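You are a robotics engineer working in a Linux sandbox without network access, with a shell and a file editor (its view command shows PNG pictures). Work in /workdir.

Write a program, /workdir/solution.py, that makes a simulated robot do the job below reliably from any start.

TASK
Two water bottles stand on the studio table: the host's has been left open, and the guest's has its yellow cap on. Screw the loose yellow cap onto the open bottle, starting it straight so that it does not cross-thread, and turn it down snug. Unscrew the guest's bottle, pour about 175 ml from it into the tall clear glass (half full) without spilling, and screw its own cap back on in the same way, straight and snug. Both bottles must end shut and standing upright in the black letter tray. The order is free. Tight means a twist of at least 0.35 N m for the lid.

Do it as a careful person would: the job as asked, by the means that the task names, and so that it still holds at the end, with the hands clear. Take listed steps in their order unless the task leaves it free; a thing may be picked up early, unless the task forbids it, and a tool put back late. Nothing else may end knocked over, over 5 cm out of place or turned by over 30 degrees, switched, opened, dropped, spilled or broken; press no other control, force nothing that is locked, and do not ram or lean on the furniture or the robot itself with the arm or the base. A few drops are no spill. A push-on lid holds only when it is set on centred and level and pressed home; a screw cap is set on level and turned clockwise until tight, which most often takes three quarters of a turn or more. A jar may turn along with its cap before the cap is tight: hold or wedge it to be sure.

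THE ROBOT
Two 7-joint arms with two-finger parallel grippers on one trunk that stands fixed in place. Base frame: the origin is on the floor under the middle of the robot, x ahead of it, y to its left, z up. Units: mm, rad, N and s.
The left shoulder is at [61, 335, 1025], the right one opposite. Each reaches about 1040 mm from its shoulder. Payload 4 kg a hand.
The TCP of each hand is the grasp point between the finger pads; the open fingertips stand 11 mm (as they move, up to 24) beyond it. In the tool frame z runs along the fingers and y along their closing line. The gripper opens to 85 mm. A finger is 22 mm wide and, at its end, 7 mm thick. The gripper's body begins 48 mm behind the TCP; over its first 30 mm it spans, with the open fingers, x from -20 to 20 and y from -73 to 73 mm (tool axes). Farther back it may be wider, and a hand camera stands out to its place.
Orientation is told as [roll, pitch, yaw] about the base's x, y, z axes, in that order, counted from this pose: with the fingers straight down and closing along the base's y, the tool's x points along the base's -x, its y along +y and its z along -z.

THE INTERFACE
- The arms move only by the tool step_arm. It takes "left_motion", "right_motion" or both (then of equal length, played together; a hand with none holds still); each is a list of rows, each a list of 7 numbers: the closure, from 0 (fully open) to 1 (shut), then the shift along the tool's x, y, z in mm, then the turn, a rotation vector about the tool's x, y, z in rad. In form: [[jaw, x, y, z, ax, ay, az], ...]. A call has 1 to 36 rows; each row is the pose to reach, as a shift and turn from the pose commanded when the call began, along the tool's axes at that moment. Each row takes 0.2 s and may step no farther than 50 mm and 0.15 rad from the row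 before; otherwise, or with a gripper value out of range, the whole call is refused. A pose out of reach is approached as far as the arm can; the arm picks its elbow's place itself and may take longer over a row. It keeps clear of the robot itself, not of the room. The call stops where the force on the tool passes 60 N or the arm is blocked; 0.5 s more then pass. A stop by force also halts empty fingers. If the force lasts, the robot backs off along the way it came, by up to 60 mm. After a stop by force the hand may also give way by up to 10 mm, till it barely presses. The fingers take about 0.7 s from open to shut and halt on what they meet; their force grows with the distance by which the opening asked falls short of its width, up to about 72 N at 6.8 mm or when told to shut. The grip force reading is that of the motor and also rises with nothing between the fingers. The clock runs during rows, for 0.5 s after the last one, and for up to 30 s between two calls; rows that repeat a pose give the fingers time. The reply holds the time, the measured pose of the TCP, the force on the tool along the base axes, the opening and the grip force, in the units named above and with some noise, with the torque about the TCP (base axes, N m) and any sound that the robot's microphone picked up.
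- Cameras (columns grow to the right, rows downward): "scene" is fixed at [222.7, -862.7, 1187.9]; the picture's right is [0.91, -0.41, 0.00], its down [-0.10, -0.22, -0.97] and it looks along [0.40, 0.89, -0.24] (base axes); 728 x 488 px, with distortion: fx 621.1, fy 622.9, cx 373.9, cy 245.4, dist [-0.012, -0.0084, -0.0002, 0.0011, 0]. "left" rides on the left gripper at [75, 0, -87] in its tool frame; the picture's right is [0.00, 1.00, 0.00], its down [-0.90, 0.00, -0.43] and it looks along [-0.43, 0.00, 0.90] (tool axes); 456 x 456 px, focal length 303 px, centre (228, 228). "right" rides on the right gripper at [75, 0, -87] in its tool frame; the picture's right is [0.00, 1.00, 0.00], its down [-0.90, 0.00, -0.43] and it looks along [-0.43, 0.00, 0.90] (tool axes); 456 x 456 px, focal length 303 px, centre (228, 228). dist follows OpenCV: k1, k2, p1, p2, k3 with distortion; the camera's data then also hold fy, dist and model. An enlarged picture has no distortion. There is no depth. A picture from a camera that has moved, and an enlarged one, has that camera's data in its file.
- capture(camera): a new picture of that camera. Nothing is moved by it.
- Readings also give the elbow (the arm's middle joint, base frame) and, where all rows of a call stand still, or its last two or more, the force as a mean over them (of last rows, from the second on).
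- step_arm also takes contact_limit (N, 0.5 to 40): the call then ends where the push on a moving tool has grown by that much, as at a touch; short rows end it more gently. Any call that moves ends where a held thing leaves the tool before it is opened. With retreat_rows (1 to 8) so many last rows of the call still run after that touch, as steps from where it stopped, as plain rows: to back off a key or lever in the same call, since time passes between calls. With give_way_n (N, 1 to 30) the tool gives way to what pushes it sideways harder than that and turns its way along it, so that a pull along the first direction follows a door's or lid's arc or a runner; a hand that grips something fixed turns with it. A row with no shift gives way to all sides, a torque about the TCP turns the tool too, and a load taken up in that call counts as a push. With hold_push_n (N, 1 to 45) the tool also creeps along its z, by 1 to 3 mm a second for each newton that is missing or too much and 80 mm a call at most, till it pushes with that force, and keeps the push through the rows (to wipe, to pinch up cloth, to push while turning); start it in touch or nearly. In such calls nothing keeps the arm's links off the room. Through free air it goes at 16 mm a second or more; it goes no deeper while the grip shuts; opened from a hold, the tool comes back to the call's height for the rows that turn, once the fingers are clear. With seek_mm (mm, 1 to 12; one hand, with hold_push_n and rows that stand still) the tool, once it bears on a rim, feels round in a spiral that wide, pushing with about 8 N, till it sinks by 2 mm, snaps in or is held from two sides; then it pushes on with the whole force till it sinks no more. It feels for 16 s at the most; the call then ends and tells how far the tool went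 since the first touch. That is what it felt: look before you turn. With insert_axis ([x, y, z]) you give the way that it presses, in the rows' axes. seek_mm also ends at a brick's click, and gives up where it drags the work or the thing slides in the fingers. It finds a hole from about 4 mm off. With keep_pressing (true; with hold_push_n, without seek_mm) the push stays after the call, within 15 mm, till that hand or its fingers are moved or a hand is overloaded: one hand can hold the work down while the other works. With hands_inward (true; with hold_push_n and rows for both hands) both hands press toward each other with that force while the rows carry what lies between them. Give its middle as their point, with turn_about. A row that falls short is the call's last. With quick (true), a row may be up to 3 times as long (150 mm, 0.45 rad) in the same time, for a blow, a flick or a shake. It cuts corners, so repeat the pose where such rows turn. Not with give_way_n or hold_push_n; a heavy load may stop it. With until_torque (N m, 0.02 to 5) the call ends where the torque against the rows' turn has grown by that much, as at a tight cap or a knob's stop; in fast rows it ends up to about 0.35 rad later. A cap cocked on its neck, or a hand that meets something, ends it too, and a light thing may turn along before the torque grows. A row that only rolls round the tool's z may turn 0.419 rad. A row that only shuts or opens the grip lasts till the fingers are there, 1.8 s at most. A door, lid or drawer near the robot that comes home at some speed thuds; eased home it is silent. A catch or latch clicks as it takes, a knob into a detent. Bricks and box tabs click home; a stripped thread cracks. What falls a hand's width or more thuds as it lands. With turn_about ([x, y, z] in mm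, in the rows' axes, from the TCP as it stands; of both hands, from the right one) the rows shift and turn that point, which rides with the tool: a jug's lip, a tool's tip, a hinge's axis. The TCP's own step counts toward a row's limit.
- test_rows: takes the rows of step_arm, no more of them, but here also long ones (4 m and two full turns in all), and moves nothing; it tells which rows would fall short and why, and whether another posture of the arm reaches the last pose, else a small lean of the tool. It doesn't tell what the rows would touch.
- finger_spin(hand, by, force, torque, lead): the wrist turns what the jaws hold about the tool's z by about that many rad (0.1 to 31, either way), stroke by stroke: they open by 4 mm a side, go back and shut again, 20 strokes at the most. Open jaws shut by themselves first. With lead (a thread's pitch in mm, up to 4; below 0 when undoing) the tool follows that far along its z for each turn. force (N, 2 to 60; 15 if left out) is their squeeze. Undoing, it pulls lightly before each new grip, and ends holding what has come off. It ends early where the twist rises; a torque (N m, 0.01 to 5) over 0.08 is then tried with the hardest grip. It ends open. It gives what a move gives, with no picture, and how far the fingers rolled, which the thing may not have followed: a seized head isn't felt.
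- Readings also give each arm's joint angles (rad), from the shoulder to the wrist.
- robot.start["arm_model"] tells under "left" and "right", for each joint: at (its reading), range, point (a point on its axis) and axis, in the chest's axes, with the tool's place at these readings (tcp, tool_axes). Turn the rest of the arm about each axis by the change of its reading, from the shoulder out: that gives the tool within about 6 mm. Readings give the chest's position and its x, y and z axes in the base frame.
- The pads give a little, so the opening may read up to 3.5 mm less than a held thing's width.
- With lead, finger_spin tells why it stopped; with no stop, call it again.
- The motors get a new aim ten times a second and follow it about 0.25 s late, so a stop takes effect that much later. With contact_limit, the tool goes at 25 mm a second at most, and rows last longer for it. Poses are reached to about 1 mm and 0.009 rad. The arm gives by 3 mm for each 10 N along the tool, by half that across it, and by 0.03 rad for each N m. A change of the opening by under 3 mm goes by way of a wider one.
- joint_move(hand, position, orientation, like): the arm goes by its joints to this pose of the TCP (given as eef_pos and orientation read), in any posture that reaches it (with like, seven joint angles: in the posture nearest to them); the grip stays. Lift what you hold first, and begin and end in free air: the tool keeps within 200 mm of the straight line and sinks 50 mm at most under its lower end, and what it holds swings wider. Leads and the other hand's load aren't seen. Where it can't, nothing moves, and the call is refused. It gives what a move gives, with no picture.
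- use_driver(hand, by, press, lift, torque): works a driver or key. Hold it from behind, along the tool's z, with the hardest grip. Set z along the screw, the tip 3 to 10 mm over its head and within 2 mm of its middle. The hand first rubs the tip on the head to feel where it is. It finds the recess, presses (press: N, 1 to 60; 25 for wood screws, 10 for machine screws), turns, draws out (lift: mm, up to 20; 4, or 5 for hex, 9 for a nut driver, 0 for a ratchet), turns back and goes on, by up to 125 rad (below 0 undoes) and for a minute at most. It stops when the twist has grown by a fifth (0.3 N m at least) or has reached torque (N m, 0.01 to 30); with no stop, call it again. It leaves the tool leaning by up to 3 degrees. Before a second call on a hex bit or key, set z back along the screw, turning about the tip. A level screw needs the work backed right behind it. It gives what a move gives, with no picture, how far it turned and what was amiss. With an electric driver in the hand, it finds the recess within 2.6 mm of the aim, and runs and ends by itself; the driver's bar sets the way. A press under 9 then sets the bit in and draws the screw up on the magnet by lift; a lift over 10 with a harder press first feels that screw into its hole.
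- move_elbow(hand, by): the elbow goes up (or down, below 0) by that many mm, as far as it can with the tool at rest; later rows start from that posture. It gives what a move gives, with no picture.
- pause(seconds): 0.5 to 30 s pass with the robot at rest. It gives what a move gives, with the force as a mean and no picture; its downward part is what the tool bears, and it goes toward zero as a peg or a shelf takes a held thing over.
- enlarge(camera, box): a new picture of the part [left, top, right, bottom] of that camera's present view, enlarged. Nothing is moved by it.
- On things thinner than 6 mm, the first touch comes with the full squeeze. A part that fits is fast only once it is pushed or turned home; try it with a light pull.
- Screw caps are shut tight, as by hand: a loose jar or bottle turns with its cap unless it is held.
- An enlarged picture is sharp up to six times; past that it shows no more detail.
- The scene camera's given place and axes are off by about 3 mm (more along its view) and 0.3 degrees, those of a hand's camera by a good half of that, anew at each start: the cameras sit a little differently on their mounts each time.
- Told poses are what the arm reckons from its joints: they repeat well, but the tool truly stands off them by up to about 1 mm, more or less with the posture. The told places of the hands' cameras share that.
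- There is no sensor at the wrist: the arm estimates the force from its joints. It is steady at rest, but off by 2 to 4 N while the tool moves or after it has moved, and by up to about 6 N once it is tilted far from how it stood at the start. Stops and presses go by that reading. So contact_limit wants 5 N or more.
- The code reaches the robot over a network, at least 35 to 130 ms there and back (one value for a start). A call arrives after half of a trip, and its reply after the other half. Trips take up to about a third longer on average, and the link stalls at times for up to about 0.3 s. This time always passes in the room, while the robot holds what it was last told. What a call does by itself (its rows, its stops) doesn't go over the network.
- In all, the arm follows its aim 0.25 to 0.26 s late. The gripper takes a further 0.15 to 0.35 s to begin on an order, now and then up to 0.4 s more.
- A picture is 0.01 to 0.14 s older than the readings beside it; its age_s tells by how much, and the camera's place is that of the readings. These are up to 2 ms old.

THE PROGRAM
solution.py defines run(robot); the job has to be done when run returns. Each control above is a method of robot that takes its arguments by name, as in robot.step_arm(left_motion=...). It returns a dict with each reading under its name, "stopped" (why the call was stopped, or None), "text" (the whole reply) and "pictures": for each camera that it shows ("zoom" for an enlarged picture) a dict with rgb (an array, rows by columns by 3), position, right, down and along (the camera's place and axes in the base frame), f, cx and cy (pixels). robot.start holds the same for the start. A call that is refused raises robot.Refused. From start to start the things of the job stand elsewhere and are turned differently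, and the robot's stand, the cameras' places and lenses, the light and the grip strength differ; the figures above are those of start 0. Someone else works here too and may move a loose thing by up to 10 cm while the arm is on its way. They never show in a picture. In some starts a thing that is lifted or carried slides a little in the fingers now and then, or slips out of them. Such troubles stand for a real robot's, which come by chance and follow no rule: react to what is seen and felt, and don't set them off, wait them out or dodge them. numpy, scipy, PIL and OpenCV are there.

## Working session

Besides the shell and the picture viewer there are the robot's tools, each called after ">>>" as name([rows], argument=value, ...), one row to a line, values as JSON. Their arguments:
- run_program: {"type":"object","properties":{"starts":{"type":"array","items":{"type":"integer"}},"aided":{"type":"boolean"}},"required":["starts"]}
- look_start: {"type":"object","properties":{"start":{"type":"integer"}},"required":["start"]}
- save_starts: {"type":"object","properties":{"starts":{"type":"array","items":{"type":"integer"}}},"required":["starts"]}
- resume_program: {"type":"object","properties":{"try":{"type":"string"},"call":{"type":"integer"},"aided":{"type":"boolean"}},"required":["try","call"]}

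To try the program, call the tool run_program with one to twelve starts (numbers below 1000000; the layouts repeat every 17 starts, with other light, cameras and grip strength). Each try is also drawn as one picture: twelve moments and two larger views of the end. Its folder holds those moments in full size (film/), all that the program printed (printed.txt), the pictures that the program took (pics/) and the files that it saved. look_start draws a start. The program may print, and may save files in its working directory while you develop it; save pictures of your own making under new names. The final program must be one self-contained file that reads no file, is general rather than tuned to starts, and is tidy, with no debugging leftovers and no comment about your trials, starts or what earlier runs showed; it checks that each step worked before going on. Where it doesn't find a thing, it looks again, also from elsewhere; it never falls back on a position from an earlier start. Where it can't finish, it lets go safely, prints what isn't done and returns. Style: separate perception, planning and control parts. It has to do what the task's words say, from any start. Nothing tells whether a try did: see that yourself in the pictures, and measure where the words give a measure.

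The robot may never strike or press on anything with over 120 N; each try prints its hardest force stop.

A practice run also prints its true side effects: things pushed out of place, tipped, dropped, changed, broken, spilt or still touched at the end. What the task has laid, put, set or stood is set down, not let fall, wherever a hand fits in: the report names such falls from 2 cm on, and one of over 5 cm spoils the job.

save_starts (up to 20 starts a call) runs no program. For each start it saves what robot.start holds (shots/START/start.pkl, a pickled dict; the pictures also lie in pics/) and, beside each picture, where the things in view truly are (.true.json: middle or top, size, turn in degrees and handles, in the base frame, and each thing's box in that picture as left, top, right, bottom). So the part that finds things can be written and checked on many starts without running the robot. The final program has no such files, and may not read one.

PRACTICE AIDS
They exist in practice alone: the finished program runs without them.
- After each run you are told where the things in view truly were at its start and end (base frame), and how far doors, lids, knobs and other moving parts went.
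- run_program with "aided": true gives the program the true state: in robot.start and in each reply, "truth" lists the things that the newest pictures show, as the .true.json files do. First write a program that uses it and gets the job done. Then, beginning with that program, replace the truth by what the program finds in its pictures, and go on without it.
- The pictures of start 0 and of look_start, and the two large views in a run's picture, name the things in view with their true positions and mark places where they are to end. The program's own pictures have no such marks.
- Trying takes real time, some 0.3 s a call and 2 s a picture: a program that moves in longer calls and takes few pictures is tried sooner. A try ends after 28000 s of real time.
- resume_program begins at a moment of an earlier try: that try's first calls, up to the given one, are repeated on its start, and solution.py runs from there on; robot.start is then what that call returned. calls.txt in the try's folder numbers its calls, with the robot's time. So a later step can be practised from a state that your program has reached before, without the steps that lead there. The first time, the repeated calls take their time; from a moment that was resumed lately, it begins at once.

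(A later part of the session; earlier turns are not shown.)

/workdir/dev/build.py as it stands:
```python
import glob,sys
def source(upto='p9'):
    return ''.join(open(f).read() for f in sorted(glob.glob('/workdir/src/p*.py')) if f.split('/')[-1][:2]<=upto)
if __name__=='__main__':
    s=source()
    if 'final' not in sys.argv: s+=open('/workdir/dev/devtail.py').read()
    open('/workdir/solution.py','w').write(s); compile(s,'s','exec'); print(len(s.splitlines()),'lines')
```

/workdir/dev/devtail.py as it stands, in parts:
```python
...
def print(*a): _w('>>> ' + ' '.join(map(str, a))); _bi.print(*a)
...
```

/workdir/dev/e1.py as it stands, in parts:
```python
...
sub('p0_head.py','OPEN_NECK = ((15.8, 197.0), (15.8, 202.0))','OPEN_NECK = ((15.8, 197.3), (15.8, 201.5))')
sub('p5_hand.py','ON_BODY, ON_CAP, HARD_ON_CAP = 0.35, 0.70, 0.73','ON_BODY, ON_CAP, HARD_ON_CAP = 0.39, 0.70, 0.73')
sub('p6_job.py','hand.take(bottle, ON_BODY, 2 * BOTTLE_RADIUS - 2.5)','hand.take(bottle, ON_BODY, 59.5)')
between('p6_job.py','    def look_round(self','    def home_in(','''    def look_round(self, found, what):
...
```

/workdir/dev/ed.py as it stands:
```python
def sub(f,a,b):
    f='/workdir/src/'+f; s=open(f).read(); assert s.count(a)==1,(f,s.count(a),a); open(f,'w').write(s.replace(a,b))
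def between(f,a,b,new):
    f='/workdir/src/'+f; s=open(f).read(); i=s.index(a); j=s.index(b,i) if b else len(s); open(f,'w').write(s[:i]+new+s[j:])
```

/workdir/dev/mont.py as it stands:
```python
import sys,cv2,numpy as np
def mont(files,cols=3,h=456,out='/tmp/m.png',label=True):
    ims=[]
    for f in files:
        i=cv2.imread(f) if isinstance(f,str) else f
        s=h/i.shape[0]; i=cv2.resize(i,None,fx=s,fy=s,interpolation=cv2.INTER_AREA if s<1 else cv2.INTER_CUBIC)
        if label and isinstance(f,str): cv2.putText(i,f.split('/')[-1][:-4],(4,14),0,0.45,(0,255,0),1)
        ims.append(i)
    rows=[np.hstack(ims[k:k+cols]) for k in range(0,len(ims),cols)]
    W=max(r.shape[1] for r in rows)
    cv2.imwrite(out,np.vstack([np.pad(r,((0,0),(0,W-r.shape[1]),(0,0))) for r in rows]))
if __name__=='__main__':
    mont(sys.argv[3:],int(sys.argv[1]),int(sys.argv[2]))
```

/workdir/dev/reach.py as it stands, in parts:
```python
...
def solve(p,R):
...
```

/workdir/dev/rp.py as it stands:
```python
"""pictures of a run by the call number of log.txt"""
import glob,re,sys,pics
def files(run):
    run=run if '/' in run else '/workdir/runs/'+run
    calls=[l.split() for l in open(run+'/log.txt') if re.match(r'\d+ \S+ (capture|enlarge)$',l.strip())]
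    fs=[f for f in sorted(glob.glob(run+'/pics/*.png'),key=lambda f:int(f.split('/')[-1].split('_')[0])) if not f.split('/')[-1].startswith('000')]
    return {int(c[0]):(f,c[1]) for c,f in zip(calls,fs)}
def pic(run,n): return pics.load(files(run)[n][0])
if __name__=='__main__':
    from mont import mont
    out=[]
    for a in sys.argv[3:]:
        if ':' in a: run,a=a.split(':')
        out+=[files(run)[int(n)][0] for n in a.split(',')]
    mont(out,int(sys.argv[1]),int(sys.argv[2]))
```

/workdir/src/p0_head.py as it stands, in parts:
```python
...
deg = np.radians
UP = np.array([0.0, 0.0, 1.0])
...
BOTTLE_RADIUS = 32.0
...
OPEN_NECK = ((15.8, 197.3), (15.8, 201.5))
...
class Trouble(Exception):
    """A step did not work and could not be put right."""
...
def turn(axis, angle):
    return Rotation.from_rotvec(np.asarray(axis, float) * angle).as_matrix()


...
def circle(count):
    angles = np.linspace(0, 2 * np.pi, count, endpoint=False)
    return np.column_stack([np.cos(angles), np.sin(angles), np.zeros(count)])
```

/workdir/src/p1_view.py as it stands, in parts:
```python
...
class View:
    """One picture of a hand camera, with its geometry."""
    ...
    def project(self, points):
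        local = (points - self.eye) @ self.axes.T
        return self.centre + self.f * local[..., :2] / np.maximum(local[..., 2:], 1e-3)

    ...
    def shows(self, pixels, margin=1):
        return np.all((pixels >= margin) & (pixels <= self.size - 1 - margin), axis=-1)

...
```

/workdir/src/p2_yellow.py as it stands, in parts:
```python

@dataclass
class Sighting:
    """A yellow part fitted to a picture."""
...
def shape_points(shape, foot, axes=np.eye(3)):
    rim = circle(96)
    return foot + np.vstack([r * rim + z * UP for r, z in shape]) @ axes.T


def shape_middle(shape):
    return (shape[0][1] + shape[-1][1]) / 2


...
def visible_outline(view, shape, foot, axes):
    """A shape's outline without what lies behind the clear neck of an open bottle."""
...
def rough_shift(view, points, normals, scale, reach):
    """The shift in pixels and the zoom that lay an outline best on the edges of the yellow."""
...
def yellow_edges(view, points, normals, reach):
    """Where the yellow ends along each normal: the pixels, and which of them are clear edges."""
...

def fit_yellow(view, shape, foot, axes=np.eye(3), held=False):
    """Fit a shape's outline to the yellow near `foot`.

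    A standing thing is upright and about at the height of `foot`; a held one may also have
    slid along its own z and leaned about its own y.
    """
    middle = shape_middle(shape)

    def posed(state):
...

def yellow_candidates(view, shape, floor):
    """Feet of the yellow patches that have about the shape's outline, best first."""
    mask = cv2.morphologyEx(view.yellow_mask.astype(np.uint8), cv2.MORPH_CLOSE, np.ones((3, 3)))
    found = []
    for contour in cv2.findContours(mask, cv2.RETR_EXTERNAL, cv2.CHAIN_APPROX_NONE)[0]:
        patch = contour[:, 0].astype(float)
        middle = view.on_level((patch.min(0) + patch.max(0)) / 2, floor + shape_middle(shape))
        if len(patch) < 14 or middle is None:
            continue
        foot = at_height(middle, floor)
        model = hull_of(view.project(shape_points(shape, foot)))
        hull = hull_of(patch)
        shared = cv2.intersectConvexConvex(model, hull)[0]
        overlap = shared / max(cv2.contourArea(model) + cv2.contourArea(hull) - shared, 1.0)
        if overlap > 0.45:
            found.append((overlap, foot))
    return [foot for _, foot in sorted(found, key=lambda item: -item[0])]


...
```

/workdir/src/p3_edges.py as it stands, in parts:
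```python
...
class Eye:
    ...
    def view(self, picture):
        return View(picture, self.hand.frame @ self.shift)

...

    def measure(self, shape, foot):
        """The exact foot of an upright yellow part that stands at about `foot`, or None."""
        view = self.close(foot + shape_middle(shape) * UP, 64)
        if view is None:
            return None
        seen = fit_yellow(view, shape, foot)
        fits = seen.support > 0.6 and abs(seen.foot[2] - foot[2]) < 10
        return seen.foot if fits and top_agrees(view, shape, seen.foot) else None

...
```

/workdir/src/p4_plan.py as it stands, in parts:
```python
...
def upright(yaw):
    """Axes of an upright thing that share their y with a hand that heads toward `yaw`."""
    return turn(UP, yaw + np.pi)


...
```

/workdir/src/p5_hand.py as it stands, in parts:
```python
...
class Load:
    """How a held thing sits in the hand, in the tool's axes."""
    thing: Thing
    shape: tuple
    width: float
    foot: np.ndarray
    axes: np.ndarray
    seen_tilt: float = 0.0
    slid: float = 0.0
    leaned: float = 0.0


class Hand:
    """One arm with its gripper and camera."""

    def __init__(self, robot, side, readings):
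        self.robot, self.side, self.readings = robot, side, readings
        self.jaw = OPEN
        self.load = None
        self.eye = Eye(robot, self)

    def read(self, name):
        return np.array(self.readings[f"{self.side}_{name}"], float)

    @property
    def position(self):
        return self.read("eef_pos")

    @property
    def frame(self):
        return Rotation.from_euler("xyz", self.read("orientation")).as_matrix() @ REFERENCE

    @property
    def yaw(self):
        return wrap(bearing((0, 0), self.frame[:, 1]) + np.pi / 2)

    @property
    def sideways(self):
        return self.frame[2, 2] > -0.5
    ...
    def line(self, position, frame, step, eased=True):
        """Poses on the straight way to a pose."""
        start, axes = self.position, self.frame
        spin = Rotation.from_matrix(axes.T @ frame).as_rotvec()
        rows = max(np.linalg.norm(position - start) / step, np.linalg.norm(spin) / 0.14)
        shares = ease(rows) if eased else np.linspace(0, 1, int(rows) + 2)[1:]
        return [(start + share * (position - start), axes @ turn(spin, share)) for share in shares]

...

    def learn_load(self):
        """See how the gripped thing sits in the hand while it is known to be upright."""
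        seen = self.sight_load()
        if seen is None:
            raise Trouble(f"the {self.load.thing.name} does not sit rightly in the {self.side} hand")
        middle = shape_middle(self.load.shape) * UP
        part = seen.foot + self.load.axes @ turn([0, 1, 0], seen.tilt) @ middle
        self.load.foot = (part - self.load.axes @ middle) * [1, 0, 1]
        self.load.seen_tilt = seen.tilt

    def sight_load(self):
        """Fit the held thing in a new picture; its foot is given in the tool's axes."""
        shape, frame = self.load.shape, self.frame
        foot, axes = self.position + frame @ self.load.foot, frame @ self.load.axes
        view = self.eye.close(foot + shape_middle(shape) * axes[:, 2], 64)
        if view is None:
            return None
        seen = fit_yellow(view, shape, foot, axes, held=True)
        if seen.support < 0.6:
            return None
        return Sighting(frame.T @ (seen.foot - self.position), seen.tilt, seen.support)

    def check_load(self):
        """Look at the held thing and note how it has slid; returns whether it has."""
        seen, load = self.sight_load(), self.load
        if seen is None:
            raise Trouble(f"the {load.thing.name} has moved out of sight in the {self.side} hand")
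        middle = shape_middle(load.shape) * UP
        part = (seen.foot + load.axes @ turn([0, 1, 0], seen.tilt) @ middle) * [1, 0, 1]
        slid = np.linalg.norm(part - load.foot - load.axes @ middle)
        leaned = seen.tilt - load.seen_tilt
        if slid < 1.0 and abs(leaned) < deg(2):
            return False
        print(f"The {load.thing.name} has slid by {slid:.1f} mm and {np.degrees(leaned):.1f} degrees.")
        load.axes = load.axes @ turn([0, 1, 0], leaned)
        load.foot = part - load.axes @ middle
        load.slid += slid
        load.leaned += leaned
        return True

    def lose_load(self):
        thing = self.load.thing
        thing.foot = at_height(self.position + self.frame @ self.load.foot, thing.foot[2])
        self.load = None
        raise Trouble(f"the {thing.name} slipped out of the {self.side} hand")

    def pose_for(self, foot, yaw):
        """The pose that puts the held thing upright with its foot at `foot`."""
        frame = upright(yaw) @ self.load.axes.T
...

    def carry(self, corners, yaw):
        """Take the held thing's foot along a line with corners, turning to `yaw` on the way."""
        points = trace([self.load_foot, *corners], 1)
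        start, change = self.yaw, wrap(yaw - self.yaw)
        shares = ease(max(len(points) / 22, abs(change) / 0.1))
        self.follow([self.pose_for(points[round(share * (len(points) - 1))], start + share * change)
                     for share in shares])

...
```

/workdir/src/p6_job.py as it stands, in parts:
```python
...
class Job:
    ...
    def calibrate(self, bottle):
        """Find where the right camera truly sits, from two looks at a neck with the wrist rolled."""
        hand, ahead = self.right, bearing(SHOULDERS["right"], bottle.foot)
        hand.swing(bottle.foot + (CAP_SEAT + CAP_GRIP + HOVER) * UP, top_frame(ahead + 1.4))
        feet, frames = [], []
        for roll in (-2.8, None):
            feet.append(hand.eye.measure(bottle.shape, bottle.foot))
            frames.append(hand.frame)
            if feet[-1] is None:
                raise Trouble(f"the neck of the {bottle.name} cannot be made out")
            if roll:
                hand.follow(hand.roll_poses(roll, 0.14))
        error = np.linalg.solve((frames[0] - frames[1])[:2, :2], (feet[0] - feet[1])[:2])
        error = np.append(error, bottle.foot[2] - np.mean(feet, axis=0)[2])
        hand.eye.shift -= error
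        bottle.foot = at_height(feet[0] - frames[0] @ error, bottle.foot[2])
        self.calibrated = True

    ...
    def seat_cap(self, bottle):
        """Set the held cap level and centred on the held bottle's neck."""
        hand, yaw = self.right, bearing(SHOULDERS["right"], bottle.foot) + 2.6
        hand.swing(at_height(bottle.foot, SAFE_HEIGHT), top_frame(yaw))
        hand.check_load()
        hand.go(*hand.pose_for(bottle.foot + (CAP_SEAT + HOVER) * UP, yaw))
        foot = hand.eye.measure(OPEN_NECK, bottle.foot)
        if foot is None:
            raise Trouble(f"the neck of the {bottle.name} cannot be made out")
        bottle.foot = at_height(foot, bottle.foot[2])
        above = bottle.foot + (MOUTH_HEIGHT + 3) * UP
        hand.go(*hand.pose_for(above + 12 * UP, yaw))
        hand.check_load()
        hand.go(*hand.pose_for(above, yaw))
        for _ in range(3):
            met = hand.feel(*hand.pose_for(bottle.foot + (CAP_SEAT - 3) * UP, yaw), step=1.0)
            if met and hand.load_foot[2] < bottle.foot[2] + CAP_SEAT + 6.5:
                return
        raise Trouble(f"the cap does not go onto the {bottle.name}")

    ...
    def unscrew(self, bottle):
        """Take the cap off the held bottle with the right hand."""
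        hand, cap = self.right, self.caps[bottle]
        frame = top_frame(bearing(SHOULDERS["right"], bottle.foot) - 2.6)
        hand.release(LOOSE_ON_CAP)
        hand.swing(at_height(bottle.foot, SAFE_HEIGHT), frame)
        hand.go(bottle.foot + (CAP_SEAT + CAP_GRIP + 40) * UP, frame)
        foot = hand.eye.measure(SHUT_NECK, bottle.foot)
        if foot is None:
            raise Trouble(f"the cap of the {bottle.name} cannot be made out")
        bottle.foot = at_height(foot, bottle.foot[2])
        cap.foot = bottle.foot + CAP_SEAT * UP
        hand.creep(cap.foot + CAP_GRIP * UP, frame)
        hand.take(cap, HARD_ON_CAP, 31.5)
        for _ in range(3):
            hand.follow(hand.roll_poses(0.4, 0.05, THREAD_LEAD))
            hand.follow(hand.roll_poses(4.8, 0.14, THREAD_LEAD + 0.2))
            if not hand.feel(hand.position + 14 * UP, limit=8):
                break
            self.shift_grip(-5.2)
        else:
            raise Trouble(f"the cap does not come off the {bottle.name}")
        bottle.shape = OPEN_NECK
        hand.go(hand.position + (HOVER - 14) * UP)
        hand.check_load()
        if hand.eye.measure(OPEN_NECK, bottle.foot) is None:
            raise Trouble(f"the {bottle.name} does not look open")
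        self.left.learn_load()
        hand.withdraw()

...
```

View /tmp/m.png

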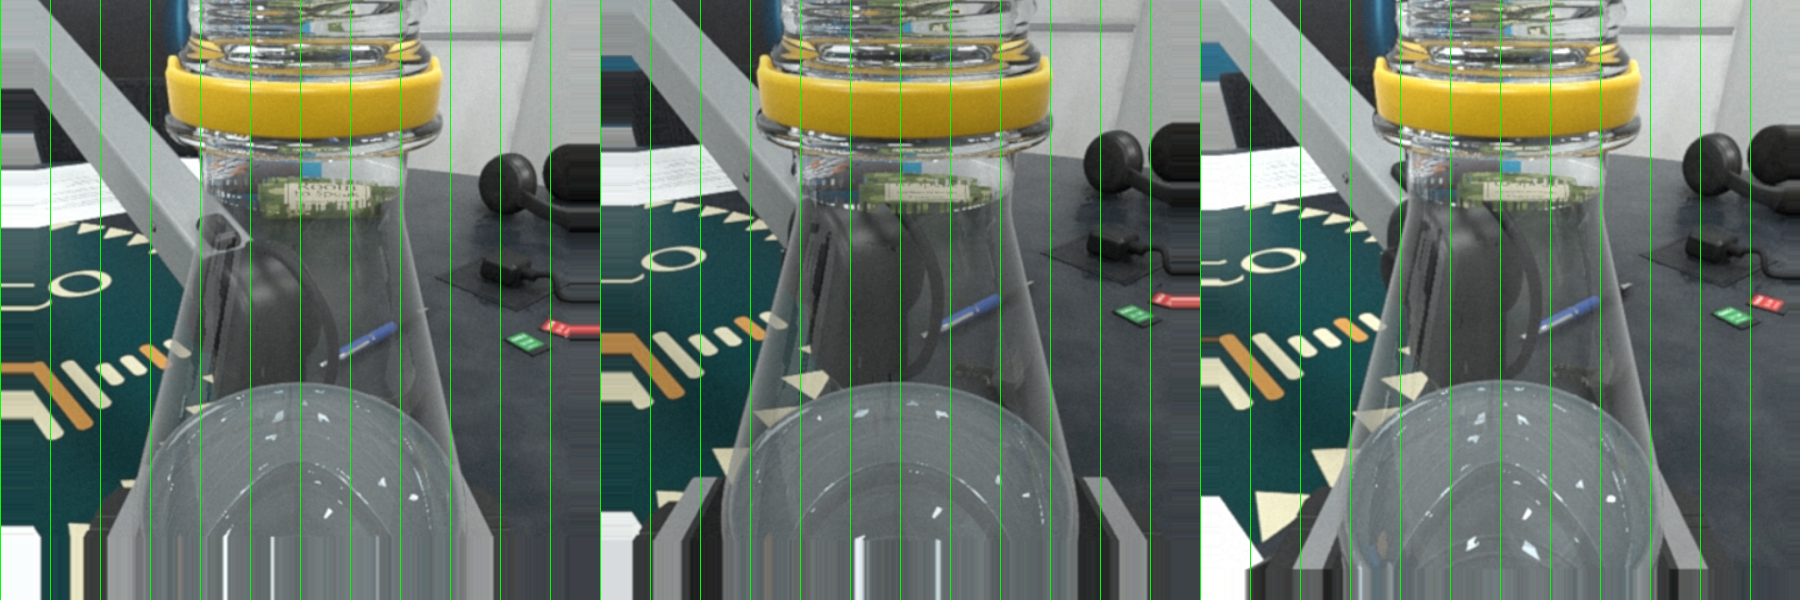

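```bash
cd /workdir; for r in 003 004 005 006 007; do echo == $r; head -c 1800 runs/${r}_start0/printed.txt | cut -c1-170; echo; done; grep -h "take/pause\|release/set_jaw" runs/010_start3/log.txt | cut -c1-140
```

```text
== 003
ik [-0.002  0.184  0.002  1.479 -0.     1.479  0.004] 2.7669748659302414e-06
[right joint_move ] t=8.3 stop=None
   r p=[450.2, -330.0, 1099.8] o=[-0.004, -0.004, -3.136] F=[-0.2, 0.2, -0.9] M=[0.24, 0.03, -0.04] w=85.2 g=0.0 q=[0.014, 0.187, 0.024, 1.477, -0.007, 1.482, 0.016]
     T {'name': 'water bottle', 'centre': [648.0, -359.0, 856.0], 'yaw': 138.0, 'tilt': 0, 'foot_top_z': [750.0, 963.0]}
     T {'name': 'water bottle', 'centre': [537.0, 204.0, 856.0], 'yaw': -65.0, 'tilt': 0, 'foot_top_z': [750.0, 963.0]}
     T {'name': 'tall glass', 'centre': [626.0, 311.0, 825.0], 'yaw': 60.0, 'tilt': 0, 'foot_top_z': [750.0, 900.0]}
     T {'name': 'lid', 'centre': [537.0, 204.0, 960.0], 'yaw': -65.0, 'tilt': 0, 'foot_top_z': [953.0, 966.0]}
     T {'name': 'lid', 'centre': [500.0, -320.0, 756.0], 'yaw': -90.0, 'tilt': 0, 'foot_top_z': [750.0, 763.0]}
[right step_arm ] t=10.2 stop=None
   r p=[500.8, -320.2, 870.5] o=[0.002, 0.0, 3.141] F=[0.0, -1.1, -0.3] M=[0.37, -0.06, 0.06] w=85.2 g=0.0 q=[0.031, 0.517, 0.016, 1.789, -0.009, 0.838, -0.01]
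   EXTRA {"right joints allow a turn about the tool's z of": [4.014, -4.189]}
     T {'name': 'water bottle', 'centre': [648.0, -359.0, 856.0], 'yaw': 138.0, 'tilt': 0, 'foot_top_z': [750.0, 963.0]}
     T {'name': 'water bottle', 'centre': [537.0, 204.0, 856.0], 'yaw': -65.0, 'tilt': 0, 'foot_top_z': [750.0, 963.0]}
     T {'name': 'tall glass', 'centre': [626.0, 311.0, 825.0], 'yaw': 60.0, 'tilt': 0, 'foot_top_z': [750.0, 900.0]}
     T {'name': 'lid', 'centre': [500.0, -320.0, 756.0], 'yaw': -90.0, 'tilt': 0, 'foot_top_z': [750.0, 763.0]}
     T {'name': 'lid', 'centre': [537.0, 204.0, 960.0], 'yaw': -65.0, 'tilt': 0, 'foot_top_z': [953.0, 966.0]}
[right step_arm grip] t=11.8 stop=None
   r p=[500.5, -320.7, 870.0] o=[0.004, 0.005, 

== 004
dict_keys(['stopped', 'text', 'time', 'left_eef_pos', 'left_orientation', 'left_ft_force', 'left_moment', 'left_grip_width', 'left_grip_force', 'left_joint angles', 'left
[right pause ] t=40.9 stop=None
   l p=[647.8, -358.6, 865.0] o=[0.005, 1.356, 2.274] F=[0.52, -0.22, -0.38] M=[0.15, -0.06, 0.22] w=61.6 g=7.9 q=[0.848, 1.227, -0.019, 1.196, 0.021, -0.637, 0.003]
   r p=[648.3, -359.1, 982.8] o=[0.002, -0.002, -3.14] F=[2.13, -0.96, 1.18] M=[0.1, 0.39, -0.09] w=31.6 g=20.3 q=[-0.031, 0.723, 0.045, 1.002, -0.028, 1.419, 0.07]
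[left step_arm grip] t=42.1 stop=None
   l p=[647.6, -358.6, 865.0] o=[0.002, 1.356, 2.271] F=[0.32, -1.3, -0.42] M=[0.38, 0.05, 0.21] w=60.1 g=29.5 q=[0.848, 1.225, -0.019, 1.197, 0.021, -0.637, 0.003]
   EXTRA {"left joints allow a turn about the tool's z of": [5.934, -5.76]}
[right step_arm grip] t=43.6 stop=None
   r p=[648.1, -359.8, 982.7] o=[-0.002, 0.002, -3.142] F=[2.29, -0.92, 0.82] M=[0.03, 0.4, -0.11] w=31.6 g=46.8 q=[-0.035, 0.721, 0.044, 1.005, -0.031, 1.415, 0.073]
   EXTRA {"right joints allow a turn about the tool's z of": [3.491, -3.316]}
[right step_arm turn -0.8] t=45.6 stop=None
   r p=[648.2, -358.4, 982.4] o=[-0.005, 0.012, -2.354] F=[0.6, 0.9, 5.2] M=[0.29, 0.37, -0.71] w=31.2 g=40.0 q=[-0.119, 0.728, -0.136, 1.004, 0.079, 1.412, 0.791]
   EXTRA {"right joints allow a turn about the tool's z of": [4.363, -2.618]}
[('wat', [647.0, -358.0, 857.0], 147.0, 0), ('lid', [648.0, -358.0, 963.0], -78.0, 0)]
[right step_arm turn -0.8] t=47.4 stop=None
   r p=[648.3

== 005
[right step_arm ] t=76.7 stop=None
   r p=[647.7, -357.8, 1097.4] o=[0.018, -0.017, 0.454] F=[1.0, -0.9, -1.0] M=[0.37, 0.18, -0.11] w=60.1 g=0.1 q=[0.131, 0.749, 0.62, 0.648, -0.447, 1.822, -2.454]
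   EXTRA {"right joints allow a turn about the tool's z of": [0.698, -5.76]}
[right step_arm ] t=79.3 stop=None
   r p=[450.0, -399.9, 1129.7] o=[0.0, -0.003, 1.644] F=[1.0, 2.0, 1.4] M=[-0.22, 0.21, -0.16] w=60.1 g=0.1 q=[0.164, 0.199, 0.449, 1.382, -0.089, 1.581, -1.222]
   EXTRA {"right joints allow a turn about the tool's z of": [1.92, -4.363]}
[left pause ] t=81.0 stop=None
   l p=[648.5, -358.2, 865.0] o=[-0.002, 1.36, 2.254] F=[-1.61, -1.81, -0.42] M=[0.21, 0.06, 0.29] w=60.1 g=27.1 q=[0.834, 1.229, -0.031, 1.196, 0.059, -0.641, -0.01]
[left step_arm ] t=82.3 stop=None
   l p=[648.4, -357.7, 894.0] o=[-0.002, 1.358, 2.262] F=[-1.2, -2.2, -4.4] M=[0.36, -0.06, 0.25] w=60.1 g=27.0 q=[0.84, 1.171, -0.028, 1.216, 0.038, -0.606, 0.0]
   EXTRA {"left joints allow a turn about the tool's z of": [6.109, -6.109]}
[left pause ] t=84.0 stop=None
   l p=[648.4, -357.9, 894.3] o=[-0.002, 1.358, 2.271] F=[-0.26, -1.55, -4.24] M=[0.2, -0.04, 0.27] w=60.1 g=26.7 q=[0.848, 1.171, -0.019, 1.216, 0.017, -0.604, 0.007]
     T {'name': 'water bottle', 'centre': [647.0, -356.0, 886.0], 'yaw': 139.0, 'tilt': 0, 'foot_top_z': [779.0, 992.0]}
     T {'name': 'water bottle', 'centre': [537.0, 204.0, 856.0], 'yaw': -65.0, 'tilt': 0, 'foot_top_z': [750.0, 963.0]}
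     T {'name': 'tall glass', 'centre': [626.0, 311.0, 825.0], 'yaw': 60.0, 'tilt': 0, 'foot_top_z': [750.0, 900.0]}
     T {'name': 'lid', 'centre': [647.0, -357.0, 989.0], 'yaw': 1.0, 'tilt': 0, 'foot_top_z': [983.0, 996.0]}
[left step_arm ] t=85.5 stop=None
   l p=[648.7, -358.1, 954.4] o=[-0.002, 1.36, 2.26] F=[-0.1, -1.6, -4.4] M=[

== 006
ik [ 0.257  0.439  0.002  1.15  -0.001  1.552 -0.255] 0.00015842080245034388
[left joint_move ] t=109.6 stop=None
   l p=[536.8, 203.8, 1090.9] o=[-0.003, 0.004, 3.136] F=[0.9, -1.3, -0.7] M=[0.19, 0.09, -0.06] w=85.2 g=0.0 q=[0.253, 0.436, -0.01, 1.154, 0.009, 1.548, -0.257]
     T {'name': 'water bottle', 'centre': [588.0, -149.0, 860.0], 'yaw': 143.0, 'tilt': 0, 'foot_top_z': [754.0, 967.0]}
     T {'name': 'water bottle', 'centre': [537.0, 204.0, 856.0], 'yaw': -65.0, 'tilt': 0, 'foot_top_z': [750.0, 963.0]}
     T {'name': 'tall glass', 'centre': [626.0, 311.0, 825.0], 'yaw': 60.0, 'tilt': 0, 'foot_top_z': [750.0, 900.0]}
     T {'name': 'lid', 'centre': [537.0, 204.0, 960.0], 'yaw': -65.0, 'tilt': 0, 'foot_top_z': [953.0, 966.0]}
     T {'name': 'lid', 'centre': [588.0, -149.0, 964.0], 'yaw': 4.0, 'tilt': 0, 'foot_top_z': [957.0, 970.0]}
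[left step_arm ] t=111.3 stop=None
   l p=[536.3, 203.8, 974.8] o=[0.004, -0.005, -3.138] F=[0.7, -0.5, 1.0] M=[0.23, 0.1, 0.11] w=60.1 g=0.1 q=[0.244, 0.496, -0.014, 1.435, 0.002, 1.215, -0.262]
     T {'name': 'water bottle', 'centre': [588.0, -149.0, 860.0], 'yaw': 143.0, 'tilt': 0, 'foot_top_z': [754.0, 967.0]}
     T {'name': 'water bottle', 'centre': [537.0, 204.0, 856.0], 'yaw': -65.0, 'tilt': 0, 'foot_top_z': [750.0, 963.0]}
     T {'name': 'tall glass', 'centre': [626.0, 311.0, 825.0], 'yaw': 60.0, 'tilt': 0, 'foot_top_z': [750.0, 900.0]}
     T {'name': 'lid', 'centre': [537.0, 204.0, 960.0], 'yaw': -65.0, 'tilt': 0, 'foot_top_z': [953.0, 966.0]}
     T {'name': 'lid', 'centre': [588.0, -149.0, 964.0], 'yaw': 4.0, 'tilt': 0, 'foot_top_z': [957.0, 970.0]}
[left step_arm grip] t=113.6 stop=None
   l p=[536.3, 204.1, 975.2] o=[0.004, -0.003, -3.138] F=[0.71, -0.7, 1.37] M=[0.19, 0.07, 0.0] w=31.6 g=70.0 q=[0.243, 0.494, -0.

== 007
[right step_arm ] t=167.4 stop=None
   r p=[529.7, -10.0, 1067.4] o=[0.004, -0.003, 0.405] F=[-0.1, 1.5, -1.3] M=[-0.1, 0.03, -0.11] w=31.2 g=71.0 q=[0.192, 0.949, -1.443, 0.846, 1.011, 1.88, 2.459]
[right step_arm ] t=169.5 stop=None
   r p=[450.5, -250.3, 1099.9] o=[0.004, 0.004, 0.403] F=[1.2, -0.5, 0.6] M=[0.41, 0.23, -0.02] w=31.2 g=70.0 q=[-0.607, 0.799, -1.798, 1.424, 0.805, 1.836, 2.527]
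[left step_arm ] t=171.6 stop=None
   l p=[530.1, -9.6, 1035.1] o=[0.002, 1.363, 2.364] F=[0.4, -2.0, -3.8] M=[0.48, 0.23, 0.24] w=61.6 g=56.8 q=[-0.04, 0.583, -0.667, 2.351, 0.178, -0.986, 0.295]
     T {'name': 'water bottle', 'centre': [588.0, -149.0, 860.0], 'yaw': 143.0, 'tilt': 0, 'foot_top_z': [754.0, 967.0]}
     T {'name': 'water bottle', 'centre': [530.0, -9.0, 1026.0], 'yaw': -61.0, 'tilt': 0, 'foot_top_z': [919.0, 1132.0]}
     T {'name': 'tall glass', 'centre': [626.0, 311.0, 825.0], 'yaw': 60.0, 'tilt': 0, 'foot_top_z': [750.0, 900.0]}
     T {'name': 'lid', 'centre': [451.0, -250.0, 1082.0], 'yaw': -110.0, 'tilt': 0, 'foot_top_z': [1076.0, 1089.0]}
     T {'name': 'lid', 'centre': [588.0, -149.0, 964.0], 'yaw': 4.0, 'tilt': 0, 'foot_top_z': [957.0, 970.0]}
[left step_arm ] t=175.3 stop=None
   l p=[558.9, 252.9, 1034.4] o=[-0.003, 1.358, 2.269] F=[-1.4, -2.7, -5.0] M=[0.37, -0.09, 0.53] w=61.2 g=56.4 q=[-0.99, 0.668, -0.724, 2.175, 1.522, -0.866, -0.379]
ik [ 0.155  0.654  0.003  1.482 -1.304  1.151  2.025] 0.00017776460993650816
[right joint_move ] t=182.3 stop=None
   r p=[600.2, 30.0, 1060.4] o=[0.004, 1.134, -1.651] F=[-0.5, 3.1, 1.3] M=[-0.19, -0.2, -0.26] w=31.2 g=67.3 q=[0.134, 0.656, -0.03, 1.475, -1.286, 1.14, 2.019]
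     T {'name': 'water bottle', 'centre': [588.0, -149.0, 860.0], 'yaw': 143.0, 'tilt': 0, 'foot_top_z': [754.0, 967.0]}
     T {'name': 'wa

18 shut/hold_in_tray/hold/release/set_jaw step_arm L p[382.1 235.9 1120.0] F[2 4 2] Mz-0.36 w85.2 g0 q[0.7 -0.4 0.1 2.1 0.5 0.9 -0.9] t40/46
25 shut/hold_in_tray/hold/close_on/take/pause pause L p[584.7 -368.7 865.7] F[-2 -0 1] Mz0.17 w59.2 g37 R p[320.0 -300.3 1290.0] F[1 0 -1] M
37 shut/hold_in_tray/regrip/release/set_jaw step_arm L p[596.8 -131.2 874.6] F[-0 1 2] Mz-0.05 w77.2 g0 q[0.8 1.0 0.1 2.0 -0.0 -1.3 -0.1] t6
```

```bash
cd /workdir/dev; cat > t_a.py <<'EOF'
from t_fit import *
def u(run,n,foot,true,yaw,sx,sy,held=False):
    v=View(rp.pic(run,n)); ax=upright(deg(yaw))@np.diag([sx,sy,1])
    r=fit_yellow(v,OPEN_NECK,np.array(foot,float),ax,held); A=ax@turn([0,1,0],r.tilt)
    print(n,sx,sy,'part err',r.foot+shape_middle(OPEN_NECK)*(A[:,2]-UP)-true,f'tilt {np.degrees(r.tilt):.1f} sup {r.support:.2f}')
    im=v.rgb[:,:,::-1].astype(np.uint8).copy()
    for p in visible_outline(v,OPEN_NECK,r.foot,A)[0]: cv2.circle(im,tuple(np.round(p).astype(int)),1,(0,0,255),-1)
    return im
o=[]
for sx,sy in ((1,.936),(1,.92),(1,.90),(.97,.92),(.94,.94),(1.03,.92)):
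    for n in (46,48):
        im=u('011_start1',n,[619,-144,754],[617,-143,754.7],-40,sx,sy)
        if (sx,sy)==(1,.92): o.append(im[130:440,80:390])
for sy in (.95,.936,.92):
    u('011_start1',44,[619,-144,754],[617,-143,754.7],-40,1,sy,True)
    u('011_start1',27,[635,-356,750],[633,-353,750.7],-50,1,sy,True)
    u('011_start3',26,[584,-368,750],[584,-369,750.7],-55,1,sy,True)
mont(o,2,700)
EOF
python3 t_a.py
```

```text
46 1 0.936 part err [ 1.3 -0.2 -2.7] tilt 0.0 sup 1.00
48 1 0.936 part err [ 0.5  1.6 -3.9] tilt -0.0 sup 0.99
46 1 0.92 part err [ 1.4  0.3 -1.6] tilt -0.0 sup 1.00
48 1 0.92 part err [ 0.9  0.9 -1.6] tilt -0.0 sup 1.00
46 1 0.9 part err [ 1.4  0.9 -0.1] tilt -0.0 sup 1.00
48 1 0.9 part err [1.3 0.  1.4] tilt 0.0 sup 1.00
46 0.97 0.92 part err [1.1 1.3 0.9] tilt 0.0 sup 1.00
48 0.97 0.92 part err [ 1.2  0.5 -1.2] tilt -0.0 sup 1.00
46 0.94 0.94 part err [ 0.7  0.2 -3.1] tilt 0.0 sup 0.84
48 0.94 0.94 part err [ 0.8  1.9 -6.6] tilt -0.0 sup 0.89
46 1.03 0.92 part err [ 1.6 -0.7 -4. ] tilt -0.0 sup 1.00
48 1.03 0.92 part err [ 0.5  1.3 -1.8] tilt 0.0 sup 1.00
44 1 0.95 part err [ 4.  -3.4 -2. ] tilt 1.0 sup 0.97
27 1 0.95 part err [ 3.8 -4.2 -1.6] tilt 1.2 sup 1.00
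26 1 0.95 part err [ 0.9 -0.6 -0.1] tilt -2.7 sup 0.81
44 1 0.936 part err [ 3.2 -2.7 -1.7] tilt 1.4 sup 0.97
27 1 0.936 part err [ 3.1 -3.4 -1.4] tilt 1.2 sup 0.99
26 1 0.936 part err [ 0.3  0.2 -0. ] tilt -2.9 sup 0.78
44 1 0.92 part err [ 2.3 -2.  -1.5] tilt 1.1 sup 0.97
27 1 0.92 part err [ 2.4 -2.5 -1.2] tilt 1.0 sup 0.97
26 1 0.92 part err [-0.3  1.1  0.1] tilt -3.2 sup 0.78
```

View /tmp/m.png

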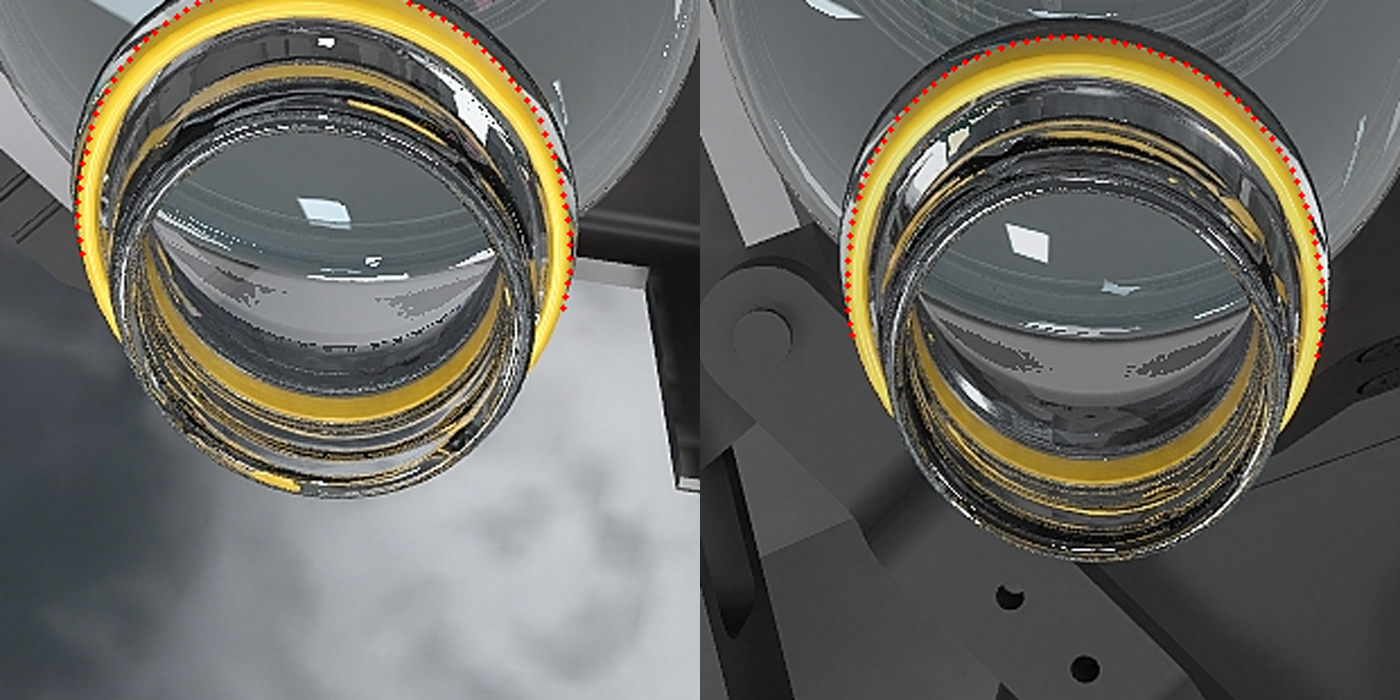

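```bash
cd /workdir/dev; cat > e2.py <<'EOF'
from ed import *
between('p2_yellow.py','def fit_yellow(','def yellow_candidates','''def fit_yellow(view, shape, foot, axes=np.eye(3), leeway=STANDING):
    """Fit a shape's outline to the yellow near `foot`; `axes` are the thing's, squashed or not."""
    middle = shape_middle(shape)

    def posed(state):
        frame = axes @ turn([0, 1, 0], state[3]) * [1, 1 + state[4], 1]
        return foot + axes @ (state[:3] + middle * UP) - middle * frame[:, 2], frame

    def misfit(state):
        pixels = view.project(shape_points(shape, *posed(state)))
        return ((pixels @ normals.T).max(0) - np.sum(edges * normals, 1)) / scale + state[5]

    def residuals(state):
        errors = misfit(state)
        return np.append(errors / np.hypot(1, errors / reach * 2) / max(0.15, 0.8 / scale), state / loose)

    centre = foot + middle * axes[:, 2]
    scale = view.scale(centre)
    points, normals = visible_outline(view, shape, foot, axes)
    shift, zoom = rough_shift(view, points, normals, scale, 14)
    shift = shift + (1 - zoom) * (points.mean(0) - view.project(centre))
    moved = view.eye + (centre + shift @ view.axes[:2] / scale - view.eye) / zoom
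    state = np.append(np.linalg.solve(axes, moved - centre), [0, 0, 0])
    loose = np.array([50, 50, *leeway, 0.04 + 0.2 / scale])
    for reach in (1.6, 1.0, 0.7):
        points, normals = visible_outline(view, shape, *posed(state))
        edges, clear = yellow_edges(view, points, normals, max(2.0, reach * scale))
        if clear.sum() < 20:
            return Sighting(foot, 0.0, 0.0)
        edges, normals = edges[clear], normals[clear]
        state = least_squares(residuals, state, x_scale=loose, max_nfev=15).x
    close = np.abs(misfit(state)) < max(0.4, 1.5 / scale)
    support = close.sum() / max(view.shows(points, 2).sum(), 35) * (abs(state[5]) < 0.5)
    return Sighting(posed(state)[0], state[3], support)


''')
sub('p2_yellow.py','''@dataclass
class Sighting:''','''# How far a fit may stray from what is expected: in height, in lean about y and in width along y.
STANDING = (2.0, 1e-4, 1e-4)
SQUEEZED = (1.0, 1e-4, 0.03)
HELD = (12.0, 0.2, 1e-4)


@dataclass
class Sighting:''')
EOF
python3 e2.py; head -20 ../src/p2_yellow.py; cat > t_a.py <<'EOF'
from t_fit import *
def u(run,n,foot,true,yaw,sy,lee):
    v=View(rp.pic(run,n)); ax=upright(deg(yaw))@np.diag([1,sy,1])
    r=fit_yellow(v,OPEN_NECK,np.array(foot,float),ax,lee); A=ax@turn([0,1,0],r.tilt)
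    print(n,sy,'part err',r.foot+shape_middle(OPEN_NECK)*(A[:,2]-UP)-true,f'tilt {np.degrees(r.tilt):.1f} sup {r.support:.2f}')
for sy in (.96,.93,.90):
  for lee in ((1,1e-4,.03),(2,1e-4,.05)):
    for n in (46,48): u('011_start1',n,[619,-144,754.7],[617,-143,754.7],-40,sy,lee)
EOF
python3 t_a.py
```

```text
# How far a fit may stray from what is expected: in height, in lean about y and in width along y.
STANDING = (2.0, 1e-4, 1e-4)
SQUEEZED = (1.0, 1e-4, 0.03)
HELD = (12.0, 0.2, 1e-4)


@dataclass
class Sighting:
    """A yellow part fitted to a picture."""
    foot: np.ndarray
    tilt: float
    support: float


def shape_points(shape, foot, axes=np.eye(3)):
    rim = circle(96)
    return foot + np.vstack([r * rim + z * UP for r, z in shape]) @ axes.T

46 0.96 part err [ 1.3  0.5 -1.1] tilt -0.0 sup 1.00
48 0.96 part err [ 1.   0.7 -0.7] tilt -0.0 sup 1.00
46 0.96 part err [ 1.4  0.2 -1.7] tilt -0.0 sup 1.00
48 0.96 part err [ 0.9  0.9 -1.4] tilt -0.0 sup 1.00
46 0.93 part err [ 1.3  0.5 -1.1] tilt -0.0 sup 1.00
48 0.93 part err [ 1.   0.6 -0.7] tilt -0.0 sup 1.00
46 0.93 part err [ 1.4  0.3 -1.7] tilt -0.0 sup 1.00
48 0.93 part err [ 0.9  0.8 -1.3] tilt -0.0 sup 1.00
46 0.9 part err [ 1.3  0.5 -1. ] tilt -0.0 sup 1.00
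48 0.9 part err [ 1.   0.6 -0.6] tilt -0.0 sup 1.00
46 0.9 part err [ 1.4  0.3 -1.7] tilt 0.0 sup 1.00
48 0.9 part err [ 0.9  0.8 -1.3] tilt -0.0 sup 1.00
```

```bash
cd /workdir/dev; cat > e3.py <<'EOF'
from ed import *
sub('p3_edges.py','def measure(self, shape, foot):','def measure(self, shape, foot, axes=np.eye(3), leeway=STANDING):')
sub('p3_edges.py','seen = fit_yellow(view, shape, foot)','seen = fit_yellow(view, shape, foot, axes, leeway)')
between('p5_hand.py','    seen_tilt: float','class Hand','''    fit_offset: np.ndarray = 0.0
    fit_tilt: float = 0.0
    slid: float = 0.0
    leaned: float = 0.0


''')
between('p5_hand.py','    def learn_load(','    def lose_load','''    def sight_load(self):
        """How far the held thing's yellow part is off its known place (tool axes), and how it leans."""
        load, frame = self.load, self.frame
        foot, axes = self.load_foot, self.load_axes
        middle = shape_middle(load.shape) * UP
        view = self.eye.close(foot + axes @ middle, 64)
        for drop in (0, 22, 44) if view else ():
            seen = fit_yellow(view, load.shape, foot - drop * axes[:, 2], axes, HELD)
            if seen.support > 0.6:
                offset = seen.foot - foot + axes @ (turn([0, 1, 0], seen.tilt) @ middle - middle)
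                return frame.T @ offset * [1, 0, 1], seen.tilt
        raise Trouble(f"the {load.thing.name} is not to be seen in the {self.side} hand")

    def learn_load(self):
        """See how the gripped thing looks while it is known to be upright."""
        offset, self.load.fit_tilt = self.sight_load()
        if self.sideways:
            self.load.fit_offset = offset
        else:
            self.load.foot += offset

    def check_load(self):
        """Look at the held thing and note how it has slid; returns whether it has."""
        (offset, tilt), load = self.sight_load(), self.load
        shift, lean = offset - load.fit_offset, tilt - load.fit_tilt
        if np.linalg.norm(shift) < 1.0 and abs(lean) < deg(2):
            return False
        print(f"The {load.thing.name} has slid by {np.linalg.norm(shift):.1f} mm "
              f"and {np.degrees(lean):.1f} degrees.")
        middle = shape_middle(load.shape) * UP
        part = load.foot + load.axes @ middle + shift
        load.axes = load.axes @ turn([0, 1, 0], lean)
        load.foot = part - load.axes @ middle
        load.slid += np.linalg.norm(shift)
        load.leaned += lean
        return True

''')
sub('p5_hand.py','''    def carry(self''','''    @property
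    def load_axes(self):
        """The held thing's axes; a bottle's body gives along the fingers' closing line."""
        squash = self.load.width / (2 * BOTTLE_RADIUS - 1) if self.sideways else 1.0
        return self.frame @ self.load.axes * [1, squash, 1]

    def carry(self''')
sub('p6_job.py','feet.append(hand.eye.measure(bottle.shape, bottle.foot))','feet.append(hand.eye.measure(bottle.shape, bottle.foot, self.left.load_axes, SQUEEZED))')
sub('p6_job.py','foot = hand.eye.measure(OPEN_NECK, bottle.foot)\n','foot = hand.eye.measure(OPEN_NECK, bottle.foot, self.left.load_axes, SQUEEZED)\n')
sub('p6_job.py','if hand.eye.measure(OPEN_NECK, bottle.foot) is None','if hand.eye.measure(OPEN_NECK, bottle.foot, self.left.load_axes, SQUEEZED) is None')
EOF
python3 e3.py; python3 build.py
```

```text
1448 lines
```

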